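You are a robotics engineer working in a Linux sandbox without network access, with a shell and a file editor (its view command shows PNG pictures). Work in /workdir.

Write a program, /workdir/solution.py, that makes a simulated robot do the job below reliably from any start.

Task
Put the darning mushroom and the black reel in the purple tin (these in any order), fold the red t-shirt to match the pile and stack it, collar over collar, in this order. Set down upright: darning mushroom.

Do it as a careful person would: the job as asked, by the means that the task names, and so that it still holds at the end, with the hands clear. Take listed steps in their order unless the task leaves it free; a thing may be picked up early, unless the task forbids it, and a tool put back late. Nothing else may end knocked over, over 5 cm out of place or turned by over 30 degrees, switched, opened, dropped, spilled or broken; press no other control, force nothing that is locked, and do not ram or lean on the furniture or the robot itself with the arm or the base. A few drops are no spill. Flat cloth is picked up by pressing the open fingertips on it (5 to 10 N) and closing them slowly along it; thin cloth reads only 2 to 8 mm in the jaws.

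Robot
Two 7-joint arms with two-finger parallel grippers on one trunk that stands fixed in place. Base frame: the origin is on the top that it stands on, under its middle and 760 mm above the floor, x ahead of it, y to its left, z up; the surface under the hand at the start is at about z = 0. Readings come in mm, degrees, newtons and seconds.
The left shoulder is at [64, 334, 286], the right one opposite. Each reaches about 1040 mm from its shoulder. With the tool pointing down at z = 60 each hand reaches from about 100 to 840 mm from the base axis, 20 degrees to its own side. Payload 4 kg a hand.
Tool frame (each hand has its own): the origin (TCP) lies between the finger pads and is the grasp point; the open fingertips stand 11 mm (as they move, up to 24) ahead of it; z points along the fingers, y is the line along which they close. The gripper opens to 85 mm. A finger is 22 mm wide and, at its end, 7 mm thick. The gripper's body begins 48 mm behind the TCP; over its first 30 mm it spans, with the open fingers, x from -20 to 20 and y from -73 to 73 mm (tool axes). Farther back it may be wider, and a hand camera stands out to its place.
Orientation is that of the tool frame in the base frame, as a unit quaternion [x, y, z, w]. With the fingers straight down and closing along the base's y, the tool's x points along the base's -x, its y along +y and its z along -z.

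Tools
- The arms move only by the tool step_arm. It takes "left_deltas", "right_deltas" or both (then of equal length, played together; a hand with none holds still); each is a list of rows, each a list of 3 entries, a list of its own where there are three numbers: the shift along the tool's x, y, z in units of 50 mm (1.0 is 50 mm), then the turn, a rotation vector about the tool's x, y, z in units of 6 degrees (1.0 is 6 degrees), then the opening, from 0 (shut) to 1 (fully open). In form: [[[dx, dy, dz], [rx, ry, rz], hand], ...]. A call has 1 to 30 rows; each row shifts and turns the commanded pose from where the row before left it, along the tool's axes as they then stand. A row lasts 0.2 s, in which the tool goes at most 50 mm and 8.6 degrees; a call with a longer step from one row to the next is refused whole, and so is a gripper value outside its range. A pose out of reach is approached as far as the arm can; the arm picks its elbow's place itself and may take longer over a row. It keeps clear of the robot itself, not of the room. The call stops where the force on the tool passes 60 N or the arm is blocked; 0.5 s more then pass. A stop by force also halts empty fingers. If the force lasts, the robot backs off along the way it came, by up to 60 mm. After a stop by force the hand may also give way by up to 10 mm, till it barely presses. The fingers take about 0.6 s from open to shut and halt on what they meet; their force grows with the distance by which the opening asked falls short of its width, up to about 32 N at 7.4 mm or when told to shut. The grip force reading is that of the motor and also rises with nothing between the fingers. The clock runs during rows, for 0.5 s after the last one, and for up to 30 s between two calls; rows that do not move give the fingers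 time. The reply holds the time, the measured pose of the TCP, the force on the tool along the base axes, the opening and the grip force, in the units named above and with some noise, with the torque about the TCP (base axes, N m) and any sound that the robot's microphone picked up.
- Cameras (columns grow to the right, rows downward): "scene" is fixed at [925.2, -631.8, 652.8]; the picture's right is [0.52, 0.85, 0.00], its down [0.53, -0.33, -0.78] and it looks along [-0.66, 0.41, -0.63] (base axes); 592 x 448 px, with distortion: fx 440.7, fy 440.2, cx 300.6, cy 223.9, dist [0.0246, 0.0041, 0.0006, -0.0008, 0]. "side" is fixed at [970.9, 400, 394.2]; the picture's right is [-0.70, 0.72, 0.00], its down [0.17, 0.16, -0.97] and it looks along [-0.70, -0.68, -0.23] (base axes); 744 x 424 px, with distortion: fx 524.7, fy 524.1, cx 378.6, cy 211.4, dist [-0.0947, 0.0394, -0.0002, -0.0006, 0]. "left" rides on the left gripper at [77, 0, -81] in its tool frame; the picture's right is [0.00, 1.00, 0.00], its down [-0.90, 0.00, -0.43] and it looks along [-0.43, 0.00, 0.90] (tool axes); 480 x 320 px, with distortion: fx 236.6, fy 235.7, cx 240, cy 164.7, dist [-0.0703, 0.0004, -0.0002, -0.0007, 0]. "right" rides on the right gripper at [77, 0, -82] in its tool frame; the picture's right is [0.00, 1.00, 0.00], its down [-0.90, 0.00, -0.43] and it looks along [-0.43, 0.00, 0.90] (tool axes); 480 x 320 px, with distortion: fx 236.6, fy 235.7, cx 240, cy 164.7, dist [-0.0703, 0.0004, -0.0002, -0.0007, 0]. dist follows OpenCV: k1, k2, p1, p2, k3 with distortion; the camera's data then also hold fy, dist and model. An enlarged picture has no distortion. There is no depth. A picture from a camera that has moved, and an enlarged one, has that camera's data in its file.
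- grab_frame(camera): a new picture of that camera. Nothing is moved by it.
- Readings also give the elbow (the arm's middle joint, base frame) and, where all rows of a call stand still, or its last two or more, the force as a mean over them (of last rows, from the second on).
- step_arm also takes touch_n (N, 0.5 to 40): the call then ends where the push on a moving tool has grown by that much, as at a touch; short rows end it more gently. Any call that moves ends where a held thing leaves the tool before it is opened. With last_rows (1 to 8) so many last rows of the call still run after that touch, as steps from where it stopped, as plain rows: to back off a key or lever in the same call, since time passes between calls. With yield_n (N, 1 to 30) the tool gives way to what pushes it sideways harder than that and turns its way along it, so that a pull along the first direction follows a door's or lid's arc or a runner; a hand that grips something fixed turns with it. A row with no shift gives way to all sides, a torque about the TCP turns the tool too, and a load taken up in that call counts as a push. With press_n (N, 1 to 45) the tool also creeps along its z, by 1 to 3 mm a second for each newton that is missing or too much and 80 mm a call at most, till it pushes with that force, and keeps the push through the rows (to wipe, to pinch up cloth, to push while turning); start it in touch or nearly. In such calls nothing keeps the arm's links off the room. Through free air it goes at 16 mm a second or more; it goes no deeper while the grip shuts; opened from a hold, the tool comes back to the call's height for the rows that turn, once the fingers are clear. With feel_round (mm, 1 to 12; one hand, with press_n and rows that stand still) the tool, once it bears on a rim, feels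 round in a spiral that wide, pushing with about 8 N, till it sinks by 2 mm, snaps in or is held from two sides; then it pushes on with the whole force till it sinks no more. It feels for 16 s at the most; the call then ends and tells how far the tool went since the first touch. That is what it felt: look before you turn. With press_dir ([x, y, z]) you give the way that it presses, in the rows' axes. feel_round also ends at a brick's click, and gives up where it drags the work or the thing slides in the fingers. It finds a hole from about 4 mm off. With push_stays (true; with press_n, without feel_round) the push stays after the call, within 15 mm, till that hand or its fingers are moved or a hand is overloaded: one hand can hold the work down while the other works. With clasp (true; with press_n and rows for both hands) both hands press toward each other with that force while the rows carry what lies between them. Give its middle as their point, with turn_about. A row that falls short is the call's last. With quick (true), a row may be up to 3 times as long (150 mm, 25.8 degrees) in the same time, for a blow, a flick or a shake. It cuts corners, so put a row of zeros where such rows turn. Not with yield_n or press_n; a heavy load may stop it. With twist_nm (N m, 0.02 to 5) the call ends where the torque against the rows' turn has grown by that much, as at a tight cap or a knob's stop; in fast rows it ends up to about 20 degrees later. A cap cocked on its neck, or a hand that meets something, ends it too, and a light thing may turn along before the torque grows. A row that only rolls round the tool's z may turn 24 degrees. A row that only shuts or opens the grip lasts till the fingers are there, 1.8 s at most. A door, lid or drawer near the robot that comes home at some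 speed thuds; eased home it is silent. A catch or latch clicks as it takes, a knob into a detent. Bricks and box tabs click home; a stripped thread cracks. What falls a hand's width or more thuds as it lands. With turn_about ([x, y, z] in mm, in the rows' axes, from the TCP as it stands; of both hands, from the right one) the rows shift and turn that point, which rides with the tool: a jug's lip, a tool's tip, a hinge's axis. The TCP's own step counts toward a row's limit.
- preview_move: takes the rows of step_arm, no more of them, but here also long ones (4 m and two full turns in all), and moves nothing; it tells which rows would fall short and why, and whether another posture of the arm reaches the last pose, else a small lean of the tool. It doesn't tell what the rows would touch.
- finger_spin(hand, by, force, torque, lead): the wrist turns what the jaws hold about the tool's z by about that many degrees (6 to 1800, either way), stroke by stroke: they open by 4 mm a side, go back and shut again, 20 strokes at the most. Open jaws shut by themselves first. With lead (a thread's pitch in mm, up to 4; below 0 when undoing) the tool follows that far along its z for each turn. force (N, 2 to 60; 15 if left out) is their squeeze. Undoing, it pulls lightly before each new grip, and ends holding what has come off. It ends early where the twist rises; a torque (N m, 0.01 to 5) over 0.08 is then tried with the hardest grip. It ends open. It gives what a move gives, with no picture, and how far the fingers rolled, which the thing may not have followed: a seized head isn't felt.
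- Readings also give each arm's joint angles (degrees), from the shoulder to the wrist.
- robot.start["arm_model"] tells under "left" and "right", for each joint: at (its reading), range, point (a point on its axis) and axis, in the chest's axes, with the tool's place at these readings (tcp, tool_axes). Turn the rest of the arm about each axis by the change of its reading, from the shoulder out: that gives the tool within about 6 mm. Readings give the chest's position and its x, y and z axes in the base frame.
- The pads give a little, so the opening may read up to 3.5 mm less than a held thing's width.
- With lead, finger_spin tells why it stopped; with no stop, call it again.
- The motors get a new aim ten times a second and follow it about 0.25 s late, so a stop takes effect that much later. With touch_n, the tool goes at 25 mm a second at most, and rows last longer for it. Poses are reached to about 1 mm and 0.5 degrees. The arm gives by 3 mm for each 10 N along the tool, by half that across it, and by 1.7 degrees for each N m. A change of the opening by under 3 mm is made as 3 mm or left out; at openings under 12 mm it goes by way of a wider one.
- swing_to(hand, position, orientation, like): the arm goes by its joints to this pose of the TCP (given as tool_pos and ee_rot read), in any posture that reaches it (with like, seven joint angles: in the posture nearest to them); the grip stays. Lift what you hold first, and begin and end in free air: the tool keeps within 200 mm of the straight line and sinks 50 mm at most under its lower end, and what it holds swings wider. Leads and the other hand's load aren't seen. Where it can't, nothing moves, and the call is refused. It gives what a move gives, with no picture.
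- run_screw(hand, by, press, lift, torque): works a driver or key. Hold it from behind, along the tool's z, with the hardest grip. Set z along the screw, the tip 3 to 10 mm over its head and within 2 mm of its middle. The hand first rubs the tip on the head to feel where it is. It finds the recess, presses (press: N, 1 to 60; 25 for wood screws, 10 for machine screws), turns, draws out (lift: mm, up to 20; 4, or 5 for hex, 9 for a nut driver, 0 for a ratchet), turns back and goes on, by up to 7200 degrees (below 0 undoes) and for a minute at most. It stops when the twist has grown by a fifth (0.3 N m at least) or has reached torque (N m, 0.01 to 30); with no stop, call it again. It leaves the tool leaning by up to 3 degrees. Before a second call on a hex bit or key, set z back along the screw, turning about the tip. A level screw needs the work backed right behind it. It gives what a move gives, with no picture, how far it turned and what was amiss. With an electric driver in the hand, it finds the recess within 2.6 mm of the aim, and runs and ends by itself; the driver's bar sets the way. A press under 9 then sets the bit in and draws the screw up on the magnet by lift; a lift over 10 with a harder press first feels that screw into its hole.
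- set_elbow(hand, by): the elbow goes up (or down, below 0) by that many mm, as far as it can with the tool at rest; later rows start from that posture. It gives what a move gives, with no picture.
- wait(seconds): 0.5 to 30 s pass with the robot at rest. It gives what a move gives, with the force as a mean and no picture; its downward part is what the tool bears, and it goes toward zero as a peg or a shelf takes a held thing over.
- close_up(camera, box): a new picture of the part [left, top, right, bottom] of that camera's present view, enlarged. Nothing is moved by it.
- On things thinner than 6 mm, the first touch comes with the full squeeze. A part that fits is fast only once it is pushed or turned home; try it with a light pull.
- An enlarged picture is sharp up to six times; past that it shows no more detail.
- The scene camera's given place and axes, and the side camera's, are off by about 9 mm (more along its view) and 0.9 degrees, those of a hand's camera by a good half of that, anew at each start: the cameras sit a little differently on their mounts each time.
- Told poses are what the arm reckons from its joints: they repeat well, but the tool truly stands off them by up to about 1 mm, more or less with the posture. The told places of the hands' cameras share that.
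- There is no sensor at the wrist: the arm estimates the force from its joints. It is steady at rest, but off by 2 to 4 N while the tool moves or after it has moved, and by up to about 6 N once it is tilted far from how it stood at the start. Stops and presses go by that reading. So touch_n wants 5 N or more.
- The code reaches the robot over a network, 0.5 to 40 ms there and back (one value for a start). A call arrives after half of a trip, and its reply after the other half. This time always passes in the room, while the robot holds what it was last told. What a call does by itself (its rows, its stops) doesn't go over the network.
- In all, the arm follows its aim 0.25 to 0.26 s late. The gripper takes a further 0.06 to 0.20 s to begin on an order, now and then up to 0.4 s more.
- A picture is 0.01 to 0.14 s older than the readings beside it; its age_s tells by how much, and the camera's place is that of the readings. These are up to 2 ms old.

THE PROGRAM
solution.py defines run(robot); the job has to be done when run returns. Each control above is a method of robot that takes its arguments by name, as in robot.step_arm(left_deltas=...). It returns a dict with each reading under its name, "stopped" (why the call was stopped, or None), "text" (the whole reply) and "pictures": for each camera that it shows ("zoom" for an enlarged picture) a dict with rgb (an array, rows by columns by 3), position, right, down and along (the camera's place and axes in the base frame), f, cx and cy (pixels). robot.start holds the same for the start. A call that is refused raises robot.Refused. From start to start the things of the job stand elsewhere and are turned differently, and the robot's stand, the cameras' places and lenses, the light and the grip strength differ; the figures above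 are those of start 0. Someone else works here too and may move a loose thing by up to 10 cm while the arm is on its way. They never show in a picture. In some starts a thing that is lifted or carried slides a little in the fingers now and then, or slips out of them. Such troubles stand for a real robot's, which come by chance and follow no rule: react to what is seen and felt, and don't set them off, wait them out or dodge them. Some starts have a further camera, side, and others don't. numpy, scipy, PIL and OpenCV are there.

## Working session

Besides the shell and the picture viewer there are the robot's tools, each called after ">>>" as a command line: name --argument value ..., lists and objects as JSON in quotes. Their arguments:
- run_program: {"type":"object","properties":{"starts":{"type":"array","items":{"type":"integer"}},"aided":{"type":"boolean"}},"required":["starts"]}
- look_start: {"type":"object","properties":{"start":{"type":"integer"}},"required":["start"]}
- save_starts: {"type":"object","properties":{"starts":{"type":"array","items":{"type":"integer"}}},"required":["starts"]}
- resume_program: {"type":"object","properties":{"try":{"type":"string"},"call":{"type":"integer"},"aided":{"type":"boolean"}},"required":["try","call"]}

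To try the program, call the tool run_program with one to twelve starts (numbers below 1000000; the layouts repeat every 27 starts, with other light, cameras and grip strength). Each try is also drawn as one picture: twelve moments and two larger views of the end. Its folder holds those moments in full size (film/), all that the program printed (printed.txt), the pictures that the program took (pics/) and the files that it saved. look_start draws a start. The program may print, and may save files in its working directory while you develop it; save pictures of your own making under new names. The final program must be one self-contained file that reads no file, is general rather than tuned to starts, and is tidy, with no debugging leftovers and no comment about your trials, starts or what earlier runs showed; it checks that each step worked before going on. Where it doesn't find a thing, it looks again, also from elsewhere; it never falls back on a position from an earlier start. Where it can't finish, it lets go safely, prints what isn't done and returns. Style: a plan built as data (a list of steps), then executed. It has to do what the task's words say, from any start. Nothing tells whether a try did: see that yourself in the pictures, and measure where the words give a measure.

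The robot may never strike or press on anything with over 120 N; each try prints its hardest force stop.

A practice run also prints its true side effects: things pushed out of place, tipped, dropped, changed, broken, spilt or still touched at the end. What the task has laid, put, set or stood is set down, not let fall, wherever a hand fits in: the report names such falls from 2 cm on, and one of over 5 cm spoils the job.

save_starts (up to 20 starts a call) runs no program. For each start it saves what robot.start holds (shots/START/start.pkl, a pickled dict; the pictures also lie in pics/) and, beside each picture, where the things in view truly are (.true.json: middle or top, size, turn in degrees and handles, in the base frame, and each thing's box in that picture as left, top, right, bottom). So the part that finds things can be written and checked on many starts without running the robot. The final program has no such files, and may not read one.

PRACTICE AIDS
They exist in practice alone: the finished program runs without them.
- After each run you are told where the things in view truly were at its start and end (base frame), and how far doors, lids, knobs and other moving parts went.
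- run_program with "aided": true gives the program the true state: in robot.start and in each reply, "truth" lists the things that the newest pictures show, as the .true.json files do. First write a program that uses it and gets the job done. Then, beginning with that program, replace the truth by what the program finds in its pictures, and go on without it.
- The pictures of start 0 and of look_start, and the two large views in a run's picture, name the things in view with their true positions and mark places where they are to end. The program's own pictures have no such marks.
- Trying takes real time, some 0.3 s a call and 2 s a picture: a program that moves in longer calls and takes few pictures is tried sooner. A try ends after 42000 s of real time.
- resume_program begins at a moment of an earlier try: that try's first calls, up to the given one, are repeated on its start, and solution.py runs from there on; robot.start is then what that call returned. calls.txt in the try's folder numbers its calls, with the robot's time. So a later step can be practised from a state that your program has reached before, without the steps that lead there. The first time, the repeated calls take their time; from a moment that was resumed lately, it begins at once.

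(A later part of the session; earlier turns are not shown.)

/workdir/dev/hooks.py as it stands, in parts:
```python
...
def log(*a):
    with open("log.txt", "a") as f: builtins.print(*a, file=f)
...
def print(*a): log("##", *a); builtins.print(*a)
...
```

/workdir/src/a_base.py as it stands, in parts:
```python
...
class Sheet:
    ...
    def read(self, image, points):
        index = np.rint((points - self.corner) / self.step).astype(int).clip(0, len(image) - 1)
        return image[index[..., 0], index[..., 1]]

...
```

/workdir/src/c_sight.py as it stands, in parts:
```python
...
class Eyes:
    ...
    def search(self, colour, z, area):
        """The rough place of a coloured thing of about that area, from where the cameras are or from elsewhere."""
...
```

>>> run_program --starts '[1,2,5,6,7,10,16,21,0,3,4,11]' --aided true

```text
start 1: the program ran to its end; ended at 240 s after 113 calls; force stops 0; side effects: none; picture: runs/014_start1/film.png
truly, at the start (base frame, mm): darning mushroom middle [157.0, 375.0, 41.0], turned 90.0 degrees; purple tin top [185.0, 245.0, 13.0], turned 90.0 degrees; black reel middle [223.0, 410.0, 29.0], turned 90.0 degrees; red t-shirt middle [333.0, -121.0, 32.0], its own corners (two of the hem, then the upper outer ends) [[254.0, -125.0, 1.0], [326.0, -116.0, 1.0], [382.0, -219.0, 1.0], [278.0, -44.0, 1.0]], the middle of its top edge [417.0, -143.0, 5.0], 20% lying open; folded yellow t-shirt middle [404.0, 280.0, 40.0], turned 91.0 degrees; folded teal t-shirt middle [405.0, 288.0, 19.0], turned 89.0 degrees; white pile board middle [405.0, 285.0, 5.0], turned 90.0 degrees; wrist strap middle [224.0, 630.0, 2.0]; small work board middle [185.0, 300.0, 5.0], turned 90.0 degrees; charging cable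 plug middle [175.0, 648.0, 3.0], turned 126.0 degrees; purple tin middle [185.0, 245.0, 27.0], turned 90.0 degrees
truly, at the end (base frame, mm): darning mushroom middle [157.0, 375.0, 41.0], turned 90.0 degrees; purple tin top [185.0, 245.0, 13.0], turned 90.0 degrees; black reel middle [223.0, 410.0, 29.0], turned 90.0 degrees; red t-shirt middle [333.0, -121.0, 32.0], its own corners (two of the hem, then the upper outer ends) [[254.0, -125.0, 1.0], [326.0, -116.0, 1.0], [382.0, -219.0, 1.0], [278.0, -44.0, 1.0]], the middle of its top edge [417.0, -143.0, 5.0], 20% lying open; blue door tag middle [-71.0, -294.0, 4.0], turned to -0.0 degrees (shut -35.0, open 35.0); door key middle [-87.0, -281.0, 7.0], turned to 0.0 degrees (shut -35.0, open 35.0); black door tag middle [-97.0, -311.0, 2.0], turned to -0.0 degrees (shut -35.0, open 35.0); bead loop middle [-108.0, -254.0, 5.0], turned to 0.0 degrees (shut -35.0, open 35.0); bunch of keys middle [-117.0, -294.0, 4.0], turned 90.0 degrees; folded yellow t-shirt middle [404.0, 280.0, 40.0], turned 91.0 degrees; key fob middle [-159.0, -304.0, 7.0], turned to -0.0 degrees (shut -35.0, open 35.0); bottle cap middle [-159.0, -155.0, 185.0], turned 102.0 degrees
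truly, parts that move: blue door tag turns from -35 (shut) to 35 (open) degrees: -0 at the start, -0 to -0 on the way, -0 at the end; door key turns from -35 (shut) to 35 (open) degrees: 0 at the start, 0 to 0 on the way, 0 at the end; black door tag turns from -35 (shut) to 35 (open) degrees: -0 at the start, -0 to -0 on the way, -0 at the end; bead loop turns from -35 (shut) to 35 (open) degrees: 0 at the start, 0 to 0 on the way, 0 at the end; key fob turns from -35 (shut) to 35 (open) degrees: -0 at the start, -0 to -0 on the way, -0 at the end

start 2: the program ran to its end; ended at 258 s after 125 calls; force stops 0; side effects: none; picture: runs/014_start2/film.png
truly, at the start (base frame, mm): darning mushroom middle [157.0, 375.0, 41.0], turned 90.0 degrees; purple tin top [185.0, 245.0, 13.0], turned 90.0 degrees; black reel middle [223.0, 410.0, 29.0], turned 90.0 degrees; red t-shirt middle [327.0, -139.0, 32.0], its own corners (two of the hem, then the upper outer ends) [[406.0, -134.0, 1.0], [334.0, -143.0, 1.0], [278.0, -41.0, 1.0], [382.0, -216.0, 1.0]], the middle of its top edge [243.0, -117.0, 5.0], 20% lying open; folded yellow t-shirt middle [405.0, 260.0, 40.0], turned 91.0 degrees; folded teal t-shirt middle [406.0, 269.0, 19.0], turned 89.0 degrees; white pile board middle [406.0, 265.0, 5.0], turned 90.0 degrees; purple tin middle [185.0, 245.0, 27.0], turned 90.0 degrees; wrist strap middle [224.0, 630.0, 2.0]; small work board middle [185.0, 300.0, 5.0], turned 90.0 degrees; charging cable plug middle [175.0, 648.0, 3.0], turned 126.0 degrees
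truly, at the end (base frame, mm): darning mushroom middle [157.0, 375.0, 41.0], turned 90.0 degrees; purple tin top [185.0, 245.0, 13.0], turned 90.0 degrees; black reel middle [223.0, 410.0, 29.0], turned 90.0 degrees; red t-shirt middle [327.0, -139.0, 32.0], its own corners (two of the hem, then the upper outer ends) [[406.0, -134.0, 1.0], [334.0, -143.0, 1.0], [278.0, -41.0, 1.0], [382.0, -216.0, 1.0]], the middle of its top edge [243.0, -117.0, 5.0], 20% lying open; bottle cap middle [-159.0, -155.0, 185.0], turned 102.0 degrees; crumpled tissue middle [-118.0, -71.0, 8.0], its own corners [[-110.0, -95.0, 0.0], [-100.0, -59.0, 0.0], [-125.0, -51.0, 0.0], [-141.0, -87.0, 0.0]], 56% lying open; water bottle middle [-159.0, -155.0, 94.0], turned 102.0 degrees; bead loop middle [-108.0, -254.0, 5.0], turned to 0.0 degrees (shut -35.0, open 35.0); door key middle [-87.0, -281.0, 7.0], turned to 0.0 degrees (shut -35.0, open 35.0); blue door tag middle [-71.0, -294.0, 4.0], turned to -0.0 degrees (shut -35.0, open 35.0); purple tin middle [185.0, 245.0, 27.0], turned 90.0 degrees; bunch of keys middle [-117.0, -294.0, 4.0], turned 90.0 degrees; black door tag middle [-97.0, -311.0, 2.0], turned to -0.0 degrees (shut -35.0, open 35.0); tissue pack middle [-258.0, -54.0, 26.0]; tub lid middle [-250.0, -230.0, 115.0], turned 94.0 degrees; key fob middle [-159.0, -304.0, 7.0], turned to -0.0 degrees (shut -35.0, open 35.0)
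truly, parts that move: blue door tag turns from -35 (shut) to 35 (open) degrees: -0 at the start, -0 to -0 on the way, -0 at the end; door key turns from -35 (shut) to 35 (open) degrees: 0 at the start, 0 to 0 on the way, 0 at the end; black door tag turns from -35 (shut) to 35 (open) degrees: -0 at the start, -0 to -0 on the way, -0 at the end; bead loop turns from -35 (shut) to 35 (open) degrees: 0 at the start, 0 to 0 on the way, 0 at the end; key fob turns from -35 (shut) to 35 (open) degrees: -0 at the start, -0 to -0 on the way, -0 at the end

start 5: the program ran to its end; ended at 237 s after 110 calls; force stops 0; side effects: none; picture: runs/014_start5/film.png
truly, at the start (base frame, mm): darning mushroom middle [157.0, 375.0, 41.0], turned 90.0 degrees; purple tin top [185.0, 245.0, 13.0], turned 90.0 degrees; black reel middle [223.0, 410.0, 29.0], turned 90.0 degrees; red t-shirt middle [333.0, -121.0, 32.0], its own corners (two of the hem, then the upper outer ends) [[254.0, -125.0, 1.0], [326.0, -116.0, 1.0], [382.0, -219.0, 1.0], [278.0, -44.0, 1.0]], the middle of its top edge [417.0, -143.0, 5.0], 20% lying open; folded yellow t-shirt middle [404.0, 280.0, 40.0], turned 91.0 degrees; wrist strap middle [224.0, 630.0, 2.0]; folded teal t-shirt middle [405.0, 289.0, 19.0], turned 89.0 degrees; white pile board middle [405.0, 285.0, 5.0], turned 90.0 degrees; charging cable plug middle [175.0, 648.0, 3.0], turned 126.0 degrees; power bank middle [139.0, 715.0, 12.0], turned 80.0 degrees; purple tin middle [185.0, 245.0, 27.0], turned 90.0 degrees
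truly, at the end (base frame, mm): darning mushroom middle [157.0, 375.0, 41.0], turned 90.0 degrees; purple tin top [185.0, 245.0, 13.0], turned 90.0 degrees; black reel middle [223.0, 410.0, 29.0], turned 90.0 degrees; red t-shirt middle [333.0, -121.0, 32.0], its own corners (two of the hem, then the upper outer ends) [[254.0, -125.0, 1.0], [326.0, -116.0, 1.0], [382.0, -219.0, 1.0], [278.0, -44.0, 1.0]], the middle of its top edge [417.0, -143.0, 5.0], 20% lying open; blue door tag middle [-71.0, -294.0, 4.0], turned to -0.0 degrees (shut -35.0, open 35.0); door key middle [-87.0, -281.0, 7.0], turned to 0.0 degrees (shut -35.0, open 35.0); bead loop middle [-108.0, -254.0, 5.0], turned to 0.0 degrees (shut -35.0, open 35.0); crumpled tissue middle [-118.0, -71.0, 8.0], its own corners [[-110.0, -95.0, 0.0], [-100.0, -59.0, 0.0], [-125.0, -51.0, 0.0], [-141.0, -87.0, 0.0]], 56% lying open; black door tag middle [-97.0, -311.0, 2.0], turned to -0.0 degrees (shut -35.0, open 35.0); water bottle middle [-159.0, -155.0, 94.0], turned 102.0 degrees; bunch of keys middle [-117.0, -294.0, 4.0], turned 90.0 degrees; bottle cap middle [-159.0, -155.0, 185.0], turned 102.0 degrees; key fob middle [-159.0, -304.0, 7.0], turned to -0.0 degrees (shut -35.0, open 35.0); tub lid middle [-250.0, -230.0, 115.0], turned 94.0 degrees; plastic tub middle [-250.0, -230.0, 58.0], turned 94.0 degrees; blue shorts middle [431.0, -541.0, 31.0], its own corners (two of the hem, then the upper outer ends) [[480.0, -557.0, 1.0], [438.0, -441.0, 1.0], [397.0, -490.0, 1.0], [400.0, -534.0, 1.0]], the middle of its top edge [338.0, -571.0, 5.0], 26% lying open
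truly, parts that move: blue door tag turns from -35 (shut) to 35 (open) degrees: -0 at the start, -0 to -0 on the way, -0 at the end; door key turns from -35 (shut) to 35 (open) degrees: 0 at the start, 0 to 0 on the way, 0 at the end; black door tag turns from -35 (shut) to 35 (open) degrees: -0 at the start, -0 to -0 on the way, -0 at the end; bead loop turns from -35 (shut) to 35 (open) degrees: 0 at the start, 0 to 0 on the way, 0 at the end; key fob turns from -35 (shut) to 35 (open) degrees: -0 at the start, -0 to -0 on the way, -0 at the end

start 6: the program ran to its end; ended at 243 s after 118 calls; force stops 0; side effects: bottle tipped; bottle was pushed out of place; bottle/cap was dropped, not set down; picture: runs/014_start6/film.png
truly, at the start (base frame, mm): darning mushroom middle [157.0, 375.0, 41.0], turned 90.0 degrees; purple tin top [185.0, 245.0, 13.0], turned 90.0 degrees; black reel middle [223.0, 410.0, 29.0], turned 90.0 degrees; red t-shirt middle [330.0, -143.0, 35.0], its own corners (two of the hem, then the upper outer ends) [[323.0, -187.0, 1.0], [303.0, -137.0, 2.0], [320.0, -27.0, 1.0], [388.0, -183.0, 1.0]], the middle of its top edge [331.0, -114.0, 56.0], 18% lying open; folded yellow t-shirt middle [404.0, 280.0, 40.0], turned 91.0 degrees; folded teal t-shirt middle [405.0, 288.0, 19.0], turned 89.0 degrees; white pile board middle [405.0, 285.0, 5.0], turned 90.0 degrees; wrist strap middle [224.0, 630.0, 2.0]; small work board middle [185.0, 300.0, 5.0], turned 90.0 degrees; charging cable plug middle [175.0, 648.0, 3.0], turned 126.0 degrees; purple tin middle [185.0, 245.0, 27.0], turned 90.0 degrees
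truly, at the end (base frame, mm): darning mushroom middle [157.0, 375.0, 41.0], turned 90.0 degrees; purple tin top [185.0, 245.0, 13.0], turned 90.0 degrees; black reel middle [223.0, 410.0, 29.0], turned 90.0 degrees; red t-shirt middle [330.0, -143.0, 35.0], its own corners (two of the hem, then the upper outer ends) [[323.0, -187.0, 1.0], [303.0, -137.0, 2.0], [320.0, -27.0, 1.0], [388.0, -183.0, 1.0]], the middle of its top edge [331.0, -114.0, 56.0], 18% lying open; blue shorts middle [431.0, -541.0, 31.0], its own corners (two of the hem, then the upper outer ends) [[480.0, -557.0, 1.0], [438.0, -442.0, 1.0], [397.0, -490.0, 1.0], [400.0, -535.0, 1.0]], the middle of its top edge [338.0, -571.0, 5.0], 26% lying open; folded yellow t-shirt middle [404.0, 280.0, 40.0], turned 91.0 degrees
truly, parts that move: bead loop turns from -35 (shut) to 35 (open) degrees: 0 at the start, -0.1 to 0 on the way, -0.1 at the end; door key turns from -35 (shut) to 35 (open) degrees: 0 at the start, 0 to 8.3 on the way, 8.3 at the end; blue door tag turns from -35 (shut) to 35 (open) degrees: -0 at the start, -0 to 0.5 on the way, 0.5 at the end; black door tag turns from -35 (shut) to 35 (open) degrees: -0 at the start, -0 to -0 on the way, -0 at the end; key fob turns from -35 (shut) to 35 (open) degrees: -0 at the start, -0 to -0 on the way, -0 at the end; remote plus key slides from 0 (shut) to 2 (open) mm: -0 at the start, -0 to -0 on the way, -0 at the end

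start 7: the program ran to its end; ended at 228 s after 101 calls; force stops 0; side effects: none; picture: runs/014_start7/film.png
truly, at the start (base frame, mm): darning mushroom middle [157.0, 375.0, 41.0], turned 90.0 degrees; purple tin top [185.0, 245.0, 13.0], turned 90.0 degrees; black reel middle [223.0, 410.0, 29.0], turned 90.0 degrees; red t-shirt middle [333.0, -121.0, 32.0], its own corners (two of the hem, then the upper outer ends) [[254.0, -125.0, 1.0], [326.0, -116.0, 1.0], [382.0, -219.0, 1.0], [278.0, -44.0, 1.0]], the middle of its top edge [417.0, -143.0, 5.0], 20% lying open; folded yellow t-shirt middle [404.0, 280.0, 40.0], turned 91.0 degrees; folded teal t-shirt middle [405.0, 289.0, 19.0], turned 89.0 degrees; white pile board middle [405.0, 285.0, 5.0], turned 90.0 degrees; purple tin middle [185.0, 245.0, 27.0], turned 90.0 degrees; wrist strap middle [224.0, 630.0, 2.0]; small work board middle [185.0, 300.0, 5.0], turned 90.0 degrees
truly, at the end (base frame, mm): darning mushroom middle [157.0, 375.0, 41.0], turned 90.0 degrees; purple tin top [185.0, 245.0, 13.0], turned 90.0 degrees; black reel middle [223.0, 410.0, 29.0], turned 90.0 degrees; red t-shirt middle [333.0, -121.0, 32.0], its own corners (two of the hem, then the upper outer ends) [[254.0, -125.0, 1.0], [326.0, -116.0, 1.0], [382.0, -219.0, 1.0], [278.0, -44.0, 1.0]], the middle of its top edge [417.0, -143.0, 5.0], 20% lying open; purple tin middle [185.0, 245.0, 27.0], turned 90.0 degrees; crumpled tissue middle [-118.0, -71.0, 8.0], its own corners [[-110.0, -95.0, 0.0], [-100.0, -59.0, 0.0], [-125.0, -51.0, 0.0], [-141.0, -87.0, 0.0]], 56% lying open; bottle cap middle [-159.0, -155.0, 185.0], turned 102.0 degrees; small work board middle [185.0, 300.0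, 5.0], turned 90.0 degrees; water bottle middle [-159.0, -155.0, 94.0], turned 102.0 degrees; bead loop middle [-108.0, -254.0, 5.0], turned to 0.0 degrees (shut -35.0, open 35.0); folded yellow t-shirt middle [404.0, 280.0, 40.0], turned 91.0 degrees; door key middle [-87.0, -281.0, 7.0], turned to 0.0 degrees (shut -35.0, open 35.0); blue door tag middle [-71.0, -294.0, 4.0], turned to -0.0 degrees (shut -35.0, open 35.0); folded teal t-shirt middle [405.0, 289.0, 19.0], turned 89.0 degrees; white pile board middle [405.0, 285.0, 5.0], turned 90.0 degrees; tissue pack middle [-258.0, -54.0, 26.0]
truly, parts that move: bead loop turns from -35 (shut) to 35 (open) degrees: 0 at the start, 0 to 0 on the way, 0 at the end; door key turns from -35 (shut) to 35 (open) degrees: 0 at the start, 0 to 0 on the way, 0 at the end; blue door tag turns from -35 (shut) to 35 (open) degrees: -0 at the start, -0 to -0 on the way, -0 at the end; black door tag turns from -35 (shut) to 35 (open) degrees: -0 at the start, -0 to -0 on the way, -0 at the end; key fob turns from -35 (shut) to 35 (open) degrees: -0 at the start, -0 to -0 on the way, -0 at the end

start 10: the program ran to its end; ended at 218 s after 103 calls; force stops 0; side effects: none; picture: runs/014_start10/film.png
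truly, at the start (base frame, mm): darning mushroom middle [157.0, 375.0, 41.0], turned 90.0 degrees; purple tin top [185.0, 245.0, 13.0], turned 90.0 degrees; black reel middle [223.0, 410.0, 29.0], turned 90.0 degrees; red t-shirt middle [327.0, -139.0, 32.0], its own corners (two of the hem, then the upper outer ends) [[406.0, -134.0, 1.0], [334.0, -143.0, 1.0], [278.0, -41.0, 1.0], [382.0, -216.0, 1.0]], the middle of its top edge [243.0, -117.0, 5.0], 20% lying open; folded yellow t-shirt middle [404.0, 280.0, 40.0], turned 91.0 degrees; folded teal t-shirt middle [405.0, 289.0, 19.0], turned 89.0 degrees; white pile board middle [405.0, 285.0, 5.0], turned 90.0 degrees; wrist strap middle [224.0, 630.0, 2.0]; purple tin middle [185.0, 245.0, 27.0], turned 90.0 degrees; small work board middle [185.0, 300.0, 5.0], turned 90.0 degrees; charging cable plug middle [175.0, 648.0, 3.0], turned 126.0 degrees
truly, at the end (base frame, mm): darning mushroom middle [157.0, 375.0, 41.0], turned 90.0 degrees; purple tin top [185.0, 245.0, 13.0], turned 90.0 degrees; black reel middle [223.0, 410.0, 29.0], turned 90.0 degrees; red t-shirt middle [327.0, -139.0, 32.0], its own corners (two of the hem, then the upper outer ends) [[406.0, -134.0, 1.0], [334.0, -143.0, 1.0], [278.0, -41.0, 1.0], [382.0, -216.0, 1.0]], the middle of its top edge [243.0, -117.0, 5.0], 20% lying open; water bottle middle [-159.0, -155.0, 94.0], turned 102.0 degrees; crumpled tissue middle [-118.0, -71.0, 8.0], its own corners [[-110.0, -95.0, 0.0], [-100.0, -59.0, 0.0], [-125.0, -51.0, 0.0], [-141.0, -87.0, 0.0]], 56% lying open; bottle cap middle [-159.0, -155.0, 185.0], turned 102.0 degrees; bead loop middle [-108.0, -254.0, 5.0], turned to 0.0 degrees (shut -35.0, open 35.0); door key middle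 [-87.0, -281.0, 7.0], turned to 0.0 degrees (shut -35.0, open 35.0); blue door tag middle [-71.0, -294.0, 4.0], turned to -0.0 degrees (shut -35.0, open 35.0); bunch of keys middle [-117.0, -294.0, 4.0], turned 90.0 degrees; black door tag middle [-97.0, -311.0, 2.0], turned to -0.0 degrees (shut -35.0, open 35.0); key fob middle [-159.0, -304.0, 7.0], turned to -0.0 degrees (shut -35.0, open 35.0); tub lid middle [-250.0, -230.0, 115.0], turned 94.0 degrees; plastic tub middle [-250.0, -230.0, 58.0], turned 94.0 degrees; tissue pack middle [-258.0, -54.0, 26.0]
truly, parts that move: blue door tag turns from -35 (shut) to 35 (open) degrees: -0 at the start, -0 to -0 on the way, -0 at the end; door key turns from -35 (shut) to 35 (open) degrees: 0 at the start, 0 to 0 on the way, 0 at the end; black door tag turns from -35 (shut) to 35 (open) degrees: -0 at the start, -0 to -0 on the way, -0 at the end; bead loop turns from -35 (shut) to 35 (open) degrees: 0 at the start, 0 to 0 on the way, 0 at the end; key fob turns from -35 (shut) to 35 (open) degrees: -0 at the start, -0 to -0 on the way, -0 at the end

start 16: the program ran to its end; ended at 253 s after 117 calls; force stops 0; side effects: none; picture: runs/014_start16/film.png
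truly, at the start (base frame, mm): darning mushroom middle [157.0, 375.0, 41.0], turned 90.0 degrees; purple tin top [185.0, 245.0, 13.0], turned 90.0 degrees; black reel middle [223.0, 410.0, 29.0], turned 90.0 degrees; red t-shirt middle [330.0, -117.0, 35.0], its own corners (two of the hem, then the upper outer ends) [[337.0, -73.0, 1.0], [357.0, -123.0, 2.0], [340.0, -232.0, 1.0], [272.0, -77.0, 1.0]], the middle of its top edge [330.0, -146.0, 57.0], 18% lying open; folded yellow t-shirt middle [404.0, 280.0, 40.0], turned 91.0 degrees; wrist strap middle [224.0, 630.0, 2.0]; folded teal t-shirt middle [405.0, 289.0, 19.0], turned 89.0 degrees; white pile board middle [405.0, 285.0, 5.0], turned 90.0 degrees; purple tin middle [185.0, 245.0, 27.0], turned 90.0 degrees; charging cable plug middle [175.0, 648.0, 3.0], turned 126.0 degrees; power bank middle [139.0, 715.0, 12.0], turned 80.0 degrees; small work board middle [185.0, 300.0, 5.0], turned 90.0 degrees
truly, at the end (base frame, mm): darning mushroom middle [157.0, 375.0, 41.0], turned 90.0 degrees; purple tin top [185.0, 245.0, 13.0], turned 90.0 degrees; black reel middle [223.0, 410.0, 29.0], turned 90.0 degrees; red t-shirt middle [330.0, -117.0, 35.0], its own corners (two of the hem, then the upper outer ends) [[337.0, -73.0, 1.0], [357.0, -123.0, 2.0], [340.0, -232.0, 1.0], [272.0, -77.0, 1.0]], the middle of its top edge [330.0, -146.0, 57.0], 18% lying open; crumpled tissue middle [-118.0, -71.0, 8.0], its own corners [[-110.0, -95.0, 0.0], [-100.0, -59.0, 0.0], [-125.0, -51.0, 0.0], [-141.0, -87.0, 0.0]], 56% lying open; blue door tag middle [-71.0, -294.0, 4.0], turned to -0.0 degrees (shut -35.0, open 35.0); door key middle [-87.0, -281.0, 7.0], turned to 0.0 degrees (shut -35.0, open 35.0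); bead loop middle [-108.0, -254.0, 5.0], turned to 0.0 degrees (shut -35.0, open 35.0); water bottle middle [-159.0, -155.0, 94.0], turned 102.0 degrees; bottle cap middle [-159.0, -155.0, 185.0], turned 102.0 degrees; black door tag middle [-97.0, -311.0, 2.0], turned to -0.0 degrees (shut -35.0, open 35.0); bunch of keys middle [-117.0, -294.0, 4.0], turned 90.0 degrees; key fob middle [-159.0, -304.0, 7.0], turned to -0.0 degrees (shut -35.0, open 35.0); blue shorts middle [431.0, -541.0, 31.0], its own corners (two of the hem, then the upper outer ends) [[480.0, -557.0, 1.0], [438.0, -441.0, 1.0], [397.0, -490.0, 1.0], [400.0, -534.0, 1.0]], the middle of its top edge [338.0, -571.0, 5.0], 26% lying open; tub lid middle [-250.0, -230.0, 115.0], turned 94.0 degrees; plastic tub middle [-250.0, -230.0, 58.0], turned 94.0 degrees
truly, parts that move: door key turns from -35 (shut) to 35 (open) degrees: 0 at the start, 0 to 0 on the way, 0 at the end; blue door tag turns from -35 (shut) to 35 (open) degrees: -0 at the start, -0 to -0 on the way, -0 at the end; bead loop turns from -35 (shut) to 35 (open) degrees: 0 at the start, 0 to 0 on the way, 0 at the end; black door tag turns from -35 (shut) to 35 (open) degrees: -0 at the start, -0 to -0 on the way, -0 at the end; key fob turns from -35 (shut) to 35 (open) degrees: -0 at the start, -0 to -0 on the way, -0 at the end

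start 21: the program ran to its end; ended at 270 s after 110 calls; force stops 0; side effects: none; picture: runs/014_start21/film.png
truly, at the start (base frame, mm): darning mushroom middle [157.0, 375.0, 41.0], turned 90.0 degrees; purple tin top [185.0, 245.0, 13.0], turned 90.0 degrees; black reel middle [223.0, 410.0, 29.0], turned 90.0 degrees; red t-shirt middle [333.0, -121.0, 32.0], its own corners (two of the hem, then the upper outer ends) [[254.0, -125.0, 1.0], [326.0, -116.0, 1.0], [382.0, -219.0, 1.0], [278.0, -44.0, 1.0]], the middle of its top edge [417.0, -143.0, 5.0], 20% lying open; sewing thread middle [252.0, 480.0, 0.0]; folded yellow t-shirt middle [404.0, 280.0, 41.0], turned 91.0 degrees; folded teal t-shirt middle [405.0, 288.0, 19.0], turned 89.0 degrees; wrist strap middle [224.0, 630.0, 2.0]; white pile board middle [405.0, 285.0, 5.0], turned 90.0 degrees; charging cable plug middle [175.0, 648.0, 3.0], turned 126.0 degrees; purple tin middle [185.0, 245.0, 27.0], turned 90.0 degrees; small work board middle [185.0, 300.0, 5.0], turned 90.0 degrees; power bank middle [139.0, 715.0, 12.0], turned 80.0 degrees
truly, at the end (base frame, mm): darning mushroom middle [157.0, 375.0, 41.0], turned 90.0 degrees; purple tin top [185.0, 245.0, 13.0], turned 90.0 degrees; black reel middle [223.0, 410.0, 29.0], turned 90.0 degrees; red t-shirt middle [333.0, -121.0, 32.0], its own corners (two of the hem, then the upper outer ends) [[254.0, -125.0, 1.0], [326.0, -116.0, 1.0], [382.0, -219.0, 1.0], [278.0, -44.0, 1.0]], the middle of its top edge [417.0, -143.0, 5.0], 20% lying open; blue door tag middle [-71.0, -294.0, 4.0], turned to -0.0 degrees (shut -35.0, open 35.0); door key middle [-87.0, -281.0, 7.0], turned to 0.0 degrees (shut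 -35.0, open 35.0); bead loop middle [-108.0, -254.0, 5.0], turned to 0.0 degrees (shut -35.0, open 35.0); black door tag middle [-97.0, -311.0, 2.0], turned to -0.0 degrees (shut -35.0, open 35.0); bunch of keys middle [-117.0, -294.0, 4.0], turned 90.0 degrees; crumpled tissue middle [-118.0, -71.0, 8.0], its own corners [[-110.0, -95.0, 0.0], [-100.0, -59.0, 0.0], [-125.0, -51.0, 0.0], [-141.0, -87.0, 0.0]], 56% lying open; water bottle middle [-159.0, -155.0, 94.0], turned 102.0 degrees; bottle cap middle [-159.0, -155.0, 185.0], turned 102.0 degrees; key fob middle [-159.0, -304.0, 7.0], turned to -0.0 degrees (shut -35.0, open 35.0); tub lid middle [-250.0, -230.0, 115.0], turned 94.0 degrees; plastic tub middle [-250.0, -230.0, 58.0], turned 94.0 degrees; tissue pack middle [-258.0, -54.0, 26.0]
truly, parts that move: bead loop turns from -35 (shut) to 35 (open) degrees: 0 at the start, 0 to 0 on the way, 0 at the end; door key turns from -35 (shut) to 35 (open) degrees: 0 at the start, 0 to 0 on the way, 0 at the end; blue door tag turns from -35 (shut) to 35 (open) degrees: -0 at the start, -0 to -0 on the way, -0 at the end; black door tag turns from -35 (shut) to 35 (open) degrees: -0 at the start, -0 to -0 on the way, -0 at the end; key fob turns from -35 (shut) to 35 (open) degrees: -0 at the start, -0 to -0 on the way, -0 at the end

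start 0: the program ran to its end; ended at 211 s after 112 calls; force stops 0; side effects: none; picture: runs/014_start0/film.png
truly, at the start (base frame, mm): darning mushroom middle [199.0, -119.0, 41.0], turned 135.0 degrees; purple tin top [311.0, -191.0, 13.0], turned 135.0 degrees; black reel middle [221.0, -47.0, 29.0], turned 135.0 degrees; red t-shirt middle [683.0, -362.0, 32.0], its own corners (two of the hem, then the upper outer ends) [[736.0, -303.0, 1.0], [691.0, -360.0, 1.0], [579.0, -328.0, 1.0], [776.0, -378.0, 1.0]], the middle of its top edge [608.0, -406.0, 5.0], 20% lying open; bottle cap middle [351.0, -717.0, 185.0], turned 147.0 degrees; folded yellow t-shirt middle [441.0, -11.0, 40.0], turned 136.0 degrees; water bottle middle [351.0, -717.0, 94.0], turned 147.0 degrees; folded teal t-shirt middle [436.0, -5.0, 19.0], turned 134.0 degrees; white pile board middle [438.0, -7.0, 5.0], turned 135.0 degrees; crumpled tissue middle [320.0, -629.0, 8.0], its own corners [[343.0, -640.0, 0.0], [324.0, -607.0, 0.0], [301.0, -620.0, 0.0], [315.0, -656.0, 0.0]], 56% lying open; butterfly ornament middle [111.0, -741.0, 295.0], turned 135.0 degrees; tub lid middle [339.0, -834.0, 115.0], turned 139.0 degrees; purple tin middle [311.0, -191.0, 27.0], turned 135.0 degrees; bead loop middle [456.0, -751.0, 5.0], turned to 0.0 degrees (shut -35.0, open 35.0); door key middle [491.0, -755.0, 7.0], turned to 0.0 degrees (shut -35.0, open 35.0); blue door tag middle [511.0, -753.0, 4.0], turned to -0.0 degrees (shut -35.0, open 35.0)
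truly, at the end (base frame, mm): darning mushroom middle [199.0, -119.0, 41.0], turned 135.0 degrees; purple tin top [311.0, -191.0, 13.0], turned 135.0 degrees; black reel middle [221.0, -47.0, 29.0], turned 135.0 degrees; red t-shirt middle [683.0, -362.0, 32.0], its own corners (two of the hem, then the upper outer ends) [[736.0, -303.0, 1.0], [691.0, -360.0, 1.0], [579.0, -328.0, 1.0], [776.0, -378.0, 1.0]], the middle of its top edge [608.0, -406.0, 5.0], 20% lying open; folded yellow t-shirt middle [441.0, -11.0, 40.0], turned 136.0 degrees; folded teal t-shirt middle [436.0, -5.0, 19.0], turned 134.0 degrees; white pile board middle [438.0, -7.0, 5.0], turned 135.0 degrees; purple tin middle [311.0, -191.0, 27.0], turned 135.0 degrees; small work board middle [272.0, -152.0, 5.0], turned 135.0 degrees
truly, parts that move: bead loop turns from -35 (shut) to 35 (open) degrees: 0 at the start, 0 to 0 on the way, 0 at the end; door key turns from -35 (shut) to 35 (open) degrees: 0 at the start, 0 to 0 on the way, 0 at the end; blue door tag turns from -35 (shut) to 35 (open) degrees: -0 at the start, -0 to -0 on the way, -0 at the end; black door tag turns from -35 (shut) to 35 (open) degrees: -0 at the start, -0 to -0 on the way, -0 at the end; key fob turns from -35 (shut) to 35 (open) degrees: -0 at the start, -0 to -0 on the way, -0 at the end

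start 3: the program ran to its end; ended at 213 s after 97 calls; force stops 0; side effects: none; picture: runs/014_start3/film.png
truly, at the start (base frame, mm): darning mushroom middle [242.0, -165.0, 41.0], turned 133.0 degrees; purple tin top [351.0, -242.0, 13.0], turned 133.0 degrees; black reel middle [267.0, -95.0, 29.0], turned 133.0 degrees; red t-shirt middle [674.0, -345.0, 32.0], its own corners (two of the hem, then the upper outer ends) [[622.0, -404.0, 1.0], [666.0, -347.0, 1.0], [779.0, -379.0, 1.0], [581.0, -329.0, 1.0]], the middle of its top edge [749.0, -301.0, 5.0], 20% lying open; bottle cap middle [351.0, -717.0, 185.0], turned 147.0 degrees; folded yellow t-shirt middle [446.0, -8.0, 40.0], turned 135.0 degrees; folded teal t-shirt middle [441.0, 0.0, 19.0], turned 132.0 degrees; water bottle middle [351.0, -717.0, 94.0], turned 147.0 degrees; crumpled tissue middle [320.0, -629.0, 8.0], its own corners [[343.0, -640.0, 0.0], [324.0, -607.0, 0.0], [301.0, -620.0, 0.0], [315.0, -656.0, 0.0]], 56% lying open; white pile board middle [444.0, -3.0, 5.0], turned 134.0 degrees; purple tin middle [351.0, -242.0, 27.0], turned 133.0 degrees; butterfly ornament middle [111.0, -741.0, 295.0], turned 135.0 degrees; small work board middle [314.0, -202.0, 5.0], turned 133.0 degrees; aerial cable end middle [-10.0, -599.0, 363.0]; tissue pack middle [210.0, -715.0, 26.0]; tub lid middle [339.0, -834.0, 115.0], turned 139.0 degrees
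truly, at the end (base frame, mm): darning mushroom middle [242.0, -165.0, 41.0], turned 133.0 degrees; purple tin top [351.0, -242.0, 13.0], turned 133.0 degrees; black reel middle [267.0, -95.0, 29.0], turned 133.0 degrees; red t-shirt middle [674.0, -345.0, 32.0], its own corners (two of the hem, then the upper outer ends) [[622.0, -404.0, 1.0], [666.0, -347.0, 1.0], [779.0, -379.0, 1.0], [581.0, -329.0, 1.0]], the middle of its top edge [749.0, -301.0, 5.0], 20% lying open; blue door tag middle [511.0, -753.0, 4.0], turned to -0.0 degrees (shut -35.0, open 35.0); door key middle [491.0, -755.0, 7.0], turned to 0.0 degrees (shut -35.0, open 35.0); purple tin middle [351.0, -242.0, 27.0], turned 133.0 degrees; cellar key middle [506.0, -761.0, 1.0], turned to 0.0 degrees (shut -35.0, open 35.0); bead loop middle [456.0, -751.0, 5.0], turned to 0.0 degrees (shut -35.0, open 35.0); crumpled tissue middle [320.0, -629.0, 8.0], its own corners [[343.0, -640.0, 0.0], [324.0, -607.0, 0.0], [301.0, -620.0, 0.0], [315.0, -656.0, 0.0]], 56% lying open; black door tag middle [505.0, -784.0, 2.0], turned to -0.0 degrees (shut -35.0, open 35.0); water bottle middle [351.0, -717.0, 94.0], turned 147.0 degrees; bunch of keys middle [479.0, -786.0, 4.0], turned 135.0 degrees; bottle cap middle [351.0, -717.0, 185.0], turned 147.0 degrees; small work board middle [314.0, -202.0, 5.0], turned 133.0 degrees; key fob middle [456.0, -822.0, 7.0], turned to -0.0 degrees (shut -35.0, open 35.0)
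truly, parts that move: bead loop turns from -35 (shut) to 35 (open) degrees: 0 at the start, 0 to 0 on the way, 0 at the end; door key turns from -35 (shut) to 35 (open) degrees: 0 at the start, 0 to 0 on the way, 0 at the end; blue door tag turns from -35 (shut) to 35 (open) degrees: -0 at the start, -0 to -0 on the way, -0 at the end; cellar key turns from -35 (shut) to 35 (open) degrees: 0 at the start, 0 to 0 on the way, 0 at the end; black door tag turns from -35 (shut) to 35 (open) degrees: -0 at the start, -0 to -0 on the way, -0 at the end; key fob turns from -35 (shut) to 35 (open) degrees: -0 at the start, -0 to -0 on the way, -0 at the end

start 4: the program ran to its end; ended at 203 s after 109 calls; force stops 0; side effects: none; picture: runs/014_start4/film.png
truly, at the start (base frame, mm): darning mushroom middle [199.0, -119.0, 41.0], turned 135.0 degrees; purple tin top [311.0, -191.0, 13.0], turned 135.0 degrees; black reel middle [221.0, -47.0, 29.0], turned 135.0 degrees; red t-shirt middle [683.0, -362.0, 32.0], its own corners (two of the hem, then the upper outer ends) [[736.0, -303.0, 1.0], [691.0, -360.0, 1.0], [579.0, -328.0, 1.0], [776.0, -378.0, 1.0]], the middle of its top edge [608.0, -406.0, 5.0], 20% lying open; bottle cap middle [351.0, -717.0, 185.0], turned 147.0 degrees; water bottle middle [351.0, -717.0, 94.0], turned 147.0 degrees; folded yellow t-shirt middle [424.0, 10.0, 40.0], turned 138.0 degrees; butterfly ornament middle [111.0, -741.0, 295.0], turned 135.0 degrees; crumpled tissue middle [320.0, -629.0, 8.0], its own corners [[343.0, -640.0, 0.0], [324.0, -607.0, 0.0], [301.0, -620.0, 0.0], [315.0, -656.0, 0.0]], 56% lying open; folded teal t-shirt middle [418.0, 14.0, 19.0], turned 136.0 degrees; white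 pile board middle [421.0, 15.0, 5.0], turned 137.0 degrees; aerial cable end middle [-10.0, -599.0, 363.0]; tub lid middle [339.0, -834.0, 115.0], turned 139.0 degrees; purple tin middle [311.0, -191.0, 27.0], turned 135.0 degrees; tissue pack middle [210.0, -715.0, 26.0]; small work board middle [272.0, -152.0, 5.0], turned 135.0 degrees
truly, at the end (base frame, mm): darning mushroom middle [199.0, -119.0, 41.0], turned 135.0 degrees; purple tin top [311.0, -191.0, 13.0], turned 135.0 degrees; black reel middle [221.0, -47.0, 29.0], turned 135.0 degrees; red t-shirt middle [683.0, -362.0, 32.0], its own corners (two of the hem, then the upper outer ends) [[736.0, -303.0, 1.0], [691.0, -360.0, 1.0], [579.0, -328.0, 1.0], [776.0, -378.0, 1.0]], the middle of its top edge [608.0, -406.0, 5.0], 20% lying open; purple tin middle [311.0, -191.0, 27.0], turned 135.0 degrees; crumpled tissue middle [320.0, -629.0, 8.0], its own corners [[343.0, -640.0, 0.0], [324.0, -607.0, 0.0], [301.0, -620.0, 0.0], [315.0, -656.0, 0.0]], 56% lying open; small work board middle [272.0, -152.0, 5.0], turned 135.0 degrees; water bottle middle [351.0, -717.0, 94.0], turned 147.0 degrees; bottle cap middle [351.0, -717.0, 185.0], turned 147.0 degrees; bead loop middle [456.0, -751.0, 5.0], turned to 0.0 degrees (shut -35.0, open 35.0); door key middle [491.0, -755.0, 7.0], turned to 0.0 degrees (shut -35.0, open 35.0); blue door tag middle [511.0, -753.0, 4.0], turned to -0.0 degrees (shut -35.0, open 35.0); cellar key middle [506.0, -761.0, 1.0], turned to 0.0 degrees (shut -35.0, open 35.0); folded yellow t-shirt middle [424.0, 10.0, 40.0], turned 138.0 degrees; tissue pack middle [210.0, -715.0, 26.0]; bunch of keys middle [479.0, -786.0, 4.0], turned 135.0 degrees
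truly, parts that move: bead loop turns from -35 (shut) to 35 (open) degrees: 0 at the start, 0 to 0 on the way, 0 at the end; door key turns from -35 (shut) to 35 (open) degrees: 0 at the start, 0 to 0 on the way, 0 at the end; blue door tag turns from -35 (shut) to 35 (open) degrees: -0 at the start, -0 to -0 on the way, -0 at the end; cellar key turns from -35 (shut) to 35 (open) degrees: 0 at the start, 0 to 0 on the way, 0 at the end; black door tag turns from -35 (shut) to 35 (open) degrees: -0 at the start, -0 to -0 on the way, -0 at the end; key fob turns from -35 (shut) to 35 (open) degrees: -0 at the start, -0 to -0 on the way, -0 at the end

start 11: the program ran to its end; ended at 274 s after 132 calls; force stops 0; side effects: none; picture: runs/014_start11/film.png
truly, at the start (base frame, mm): darning mushroom middle [153.0, 176.0, 41.0], turned 88.0 degrees; purple tin top [177.0, 45.0, 13.0], turned 88.0 degrees; black reel middle [221.0, 209.0, 29.0], turned 88.0 degrees; red t-shirt middle [331.0, -343.0, 35.0], its own corners (two of the hem, then the upper outer ends) [[323.0, -387.0, 1.0], [303.0, -337.0, 2.0], [321.0, -227.0, 1.0], [388.0, -382.0, 1.0]], the middle of its top edge [331.0, -313.0, 56.0], 18% lying open; folded yellow t-shirt middle [410.0, 73.0, 40.0], turned 93.0 degrees; folded teal t-shirt middle [409.0, 80.0, 19.0], turned 90.0 degrees; white pile board middle [411.0, 78.0, 5.0], turned 92.0 degrees; purple tin middle [177.0, 45.0, 27.0], turned 88.0 degrees; small work board middle [179.0, 100.0, 5.0], turned 88.0 degrees
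truly, at the end (base frame, mm): darning mushroom middle [153.0, 176.0, 41.0], turned 88.0 degrees; purple tin top [177.0, 45.0, 13.0], turned 88.0 degrees; black reel middle [221.0, 209.0, 29.0], turned 88.0 degrees; red t-shirt middle [331.0, -343.0, 35.0], its own corners (two of the hem, then the upper outer ends) [[323.0, -387.0, 1.0], [303.0, -337.0, 2.0], [321.0, -227.0, 1.0], [388.0, -382.0, 1.0]], the middle of its top edge [331.0, -313.0, 56.0], 18% lying open; crumpled tissue middle [-118.0, -271.0, 8.0], its own corners [[-110.0, -295.0, 0.0], [-100.0, -259.0, 0.0], [-125.0, -251.0, 0.0], [-141.0, -287.0, 0.0]], 56% lying open; purple tin middle [177.0, 45.0, 27.0], turned 88.0 degrees; water bottle middle [-159.0, -355.0, 94.0], turned 102.0 degrees; bottle cap middle [-159.0, -355.0, 185.0], turned 102.0 degrees; small work board middle [179.0, 100.0, 5.0], turned 88.0 degrees; tub lid middle [-250.0, -430.0, 115.0], turned 94.0 degrees; plastic tub middle [-250.0, -430.0, 58.0], turned 94.0 degrees; tissue pack middle [-258.0, -254.0, 26.0]; folded yellow t-shirt middle [410.0, 73.0, 40.0], turned 93.0 degrees; white pile board middle [411.0, 78.0, 5.0], turned 92.0 degrees; folded teal t-shirt middle [409.0, 80.0, 19.0], turned 90.0 degrees
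truly, parts that move: bead loop turns from -35 (shut) to 35 (open) degrees: 0 at the start, 0 to 0 on the way, 0 at the end; door key turns from -35 (shut) to 35 (open) degrees: 0 at the start, 0 to 0 on the way, 0 at the end; blue door tag turns from -35 (shut) to 35 (open) degrees: -0 at the start, -0 to -0 on the way, -0 at the end; black door tag turns from -35 (shut) to 35 (open) degrees: -0 at the start, -0 to -0 on the way, -0 at the end
```

```bash
cd /workdir; for s in 1 2 5 6 7 10 16 21 0 3 4 11; do grep -h "^CAL\|^PLACER\|^END" runs/014_start$s/log.txt | tr '\n' ' ' | cut -c1-200; echo; done; grep -n -B3 -A3 -i "thud\|sound\|heard" runs/014_start6/log.txt | cut -c1-330 | head -30
```

```text
CAL {'left': [-6, 7, 11], 'right': [-1, 0, 9]} PLACER cpu 12.7 least 12.7 END t 240.2 wall 906 

CAL {'left': [1, 4, -5], 'right': [-6, 4, 7]} PLACER cpu 10.3 least 13.8 END t 258.1 wall 838 

CAL {'left': [-2, 5, 4], 'right': [2, 0, 1]} PLACER cpu 12.0 least 13.3 END t 236.9 wall 888 

CAL {'left': [1, 5, -2], 'right': [13, 8, -4]} PLACER cpu 10.9 least 12.9 END t 242.5 wall 919 

CAL {'left': [4, 1, -8], 'right': [-1, 2, 6]} PLACER cpu 12.5 least 13.1 END t 227.9 wall 825 

CAL {'left': [-9, -3, -1], 'right': [1, -3, 9]} PLACER cpu 12.0 least 18.9 END t 218.3 wall 821 

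CAL {'left': [-3, -2, 8], 'right': [-2, -1, 2]} PLACER cpu 12.1 least 13.1 END t 253.2 wall 905 

CAL {'left': [0, 6, -1], 'right': [3, 3, -2]} PLACER cpu 12.7 least 18.2 END t 269.8 wall 935 

CAL {'left': [-5, -8, 4], 'right': [3, 4, 1]} PLACER cpu 10.1 least 12.4 END t 211.2 wall 736 

CAL {'left': [-2, -3, 5], 'right': [-4, -2, 4]} PLACER cpu 9.3 least 20.2 END t 213.2 wall 734 

CAL {'left': [4, -2, 4], 'right': [-2, 3, 4]} PLACER cpu 11.0 least 12.7 END t 202.6 wall 749 

CAL {'left': [3, -3, -4], 'right': [5, 0, -7]} PLACER cpu 6.6 least 17.3 END t 274.0 wall 926 

39-  ! swing refused left [-5, -235, 192] [122, 57, 0, 65, 0, 91, -92] it found no way there; nothing moved
40-  . ready t=83.6 swing [9s] r [560 -331 420 0 7 0] F[0 1 -2] g40.0 j[-1 22 -1 55 0 97 0] like[0 21 0 55 0 97 0]
41-  . ready t=93.4 swing [38s] l [15 -239 180 -30 60 -10] F[1 0 -1] g40.4 j[136 59 30 66 32 80 -97] like[122 57 0 65 0 91 -92]
42:  ! heard: thud
43-  . ready t=97.0 swing [13s] r [122 -302 180 -10 -68 -9] F[2 0 2] g40.0 j[10 42 0 120 -2 87 -19] like[10 42 0 120 0 87 -20]
44-  . ready t=98.1 n5 [4s] l [15 -239 138 -30 51 -13] F[0 -1 -3] g40.4 j[135 56 28 74 31 69 -101] | r [122 -302 160 -10 -63 -4] F[0 0 4] g40.0 j[7 40 -1 123 -3 80 -16] 
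45-  ! right hand out of reach, approached as far as the arm can: row 2 (row 2: the arm would meet the robot's body; short by 19.0 mm and 7.0 degrees)
```

```bash
cd /workdir && cat > /tmp/c.py <<'E'
import re,glob
rows=[]
for f in sorted(glob.glob('runs/014_start*/log.txt')):
    s=f.split('start')[1].split('/')[0]
    for blk in open(f).read().split('CASE')[1:]:
        head=blk.split('\n')[0]; m=re.search(r'(\w+) (\[.*?\]) (-?\d+) cost ([\d.]+) clash ([\d.]+) own ([\d.]+) ([\d.]+) path ([\d.]+)',head)
        res=re.search(r'RESULT (.*?) err',blk); pv=re.search(r'PREVIEW \d+ (.*)',blk); 
        why=''
        if pv: why=' '.join(re.findall(r'(left|right) hand out.*?row ([\d, ]+)\(row \d+: (.*?); short by ([\d.]+) mm and ([\d.]+)',pv.group(1))[0]) if 'short by' in pv.group(1) else 'ok'
        else: why='noprev '+' '.join(x[-70:] for x in re.findall(r'  ! (.*)',blk)[-1:])
        rows.append((m.group(1),float(m.group(4)),s,m.group(2),m.group(3),m.group(5),m.group(6),m.group(7),m.group(8),res and res.group(1)[:12],blk.count('swing refused'),why.replace('the arm would meet ','')[:60]))
import collections
for kind in('hem','stack'):
    for lo,hi in ((6,10),(10,15),(15,22),(22,35),(35,71)):
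        r=[x for x in rows if x[0]==kind and lo<=x[1]<hi]; print(kind,lo,hi,len(r),sum(x[9]=='True' for x in r),'clean',sum(x[11]=='ok' for x in r))
for r in sorted(rows):
    if r[11]!='ok' and r[1]<36: print(*r)
E
python3 /tmp/c.py
```

```text
Traceback (most recent call last):
  File "/tmp/c.py", line 9, in <module>
    if pv: why=' '.join(re.findall(r'(left|right) hand out.*?row ([\d, ]+)\(row \d+: (.*?); short by ([\d.]+) mm and ([\d.]+)',pv.group(1))[0]) if 'short by' in pv.group(1) else 'ok'
                        ~~~~~~~~~~~~~~~~~~~~~~~~~~~~~~~~~~~~~~~~~~~~~~~~~~~~~~~~~~~~~~~~~~~~~~~~~~~~~~~~~~~~~~~~~~~~~~~~~~~~~~~~~~~~~~~~~~~^^^
IndexError: list index out of range
```

```bash
cd /workdir && grep -h PREVIEW runs/014_start1/log.txt | cut -c1-430 | sort -u | sed -n '1p;4p;7p'; sed -n 33,39p runs/014_start6/log.txt | cut -c1-250
```

```text
  PREVIEW 12 every row is in reach
  . ready t=72.0 n3 [4s] l [84 -7 77 30 -34 -25] F[0 2 1] g40.4 j[14 43 -42 135 -48 21 -31] | r [13 -100 74 30 29 11] F[0 0 0] g40.0 j[142 26 2 139 42 40 -148] 
  PREVIEW 12 every row is in reach
RESULT True err [0, 1]
CASE hem [51, -266] 59 cost 67.5 clash 0.0 own 59.5 4.7 path 1.4 {'left': [15, -239, 6, -30, 39, -17, 40], 'right': [122, -302, 6, -10, -41, 12, 40]}
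  . ready t=73.4 n3 [4s] l [84 -6 180 30 -34 -18] F[-2 2 0] g40.4 j[23 20 -33 124 -36 50 -58] | r [13 -100 180 30 28 11] F[-1 -1 -2] g40.0 j[138 8 -3 130 30 62 -130] 
  . ready t=80.0 swing [21s] r [122 -302 180 -10 -69 -9] F[2 2 2] g40.0 j[9 42 -1 120 -2 87 -19] like[10 42 0 120 0 87 -20]
  ! swing refused left [-5, -235, 192] [122, 57, 0, 65, 0, 91, -92] it found no way there; nothing moved
```

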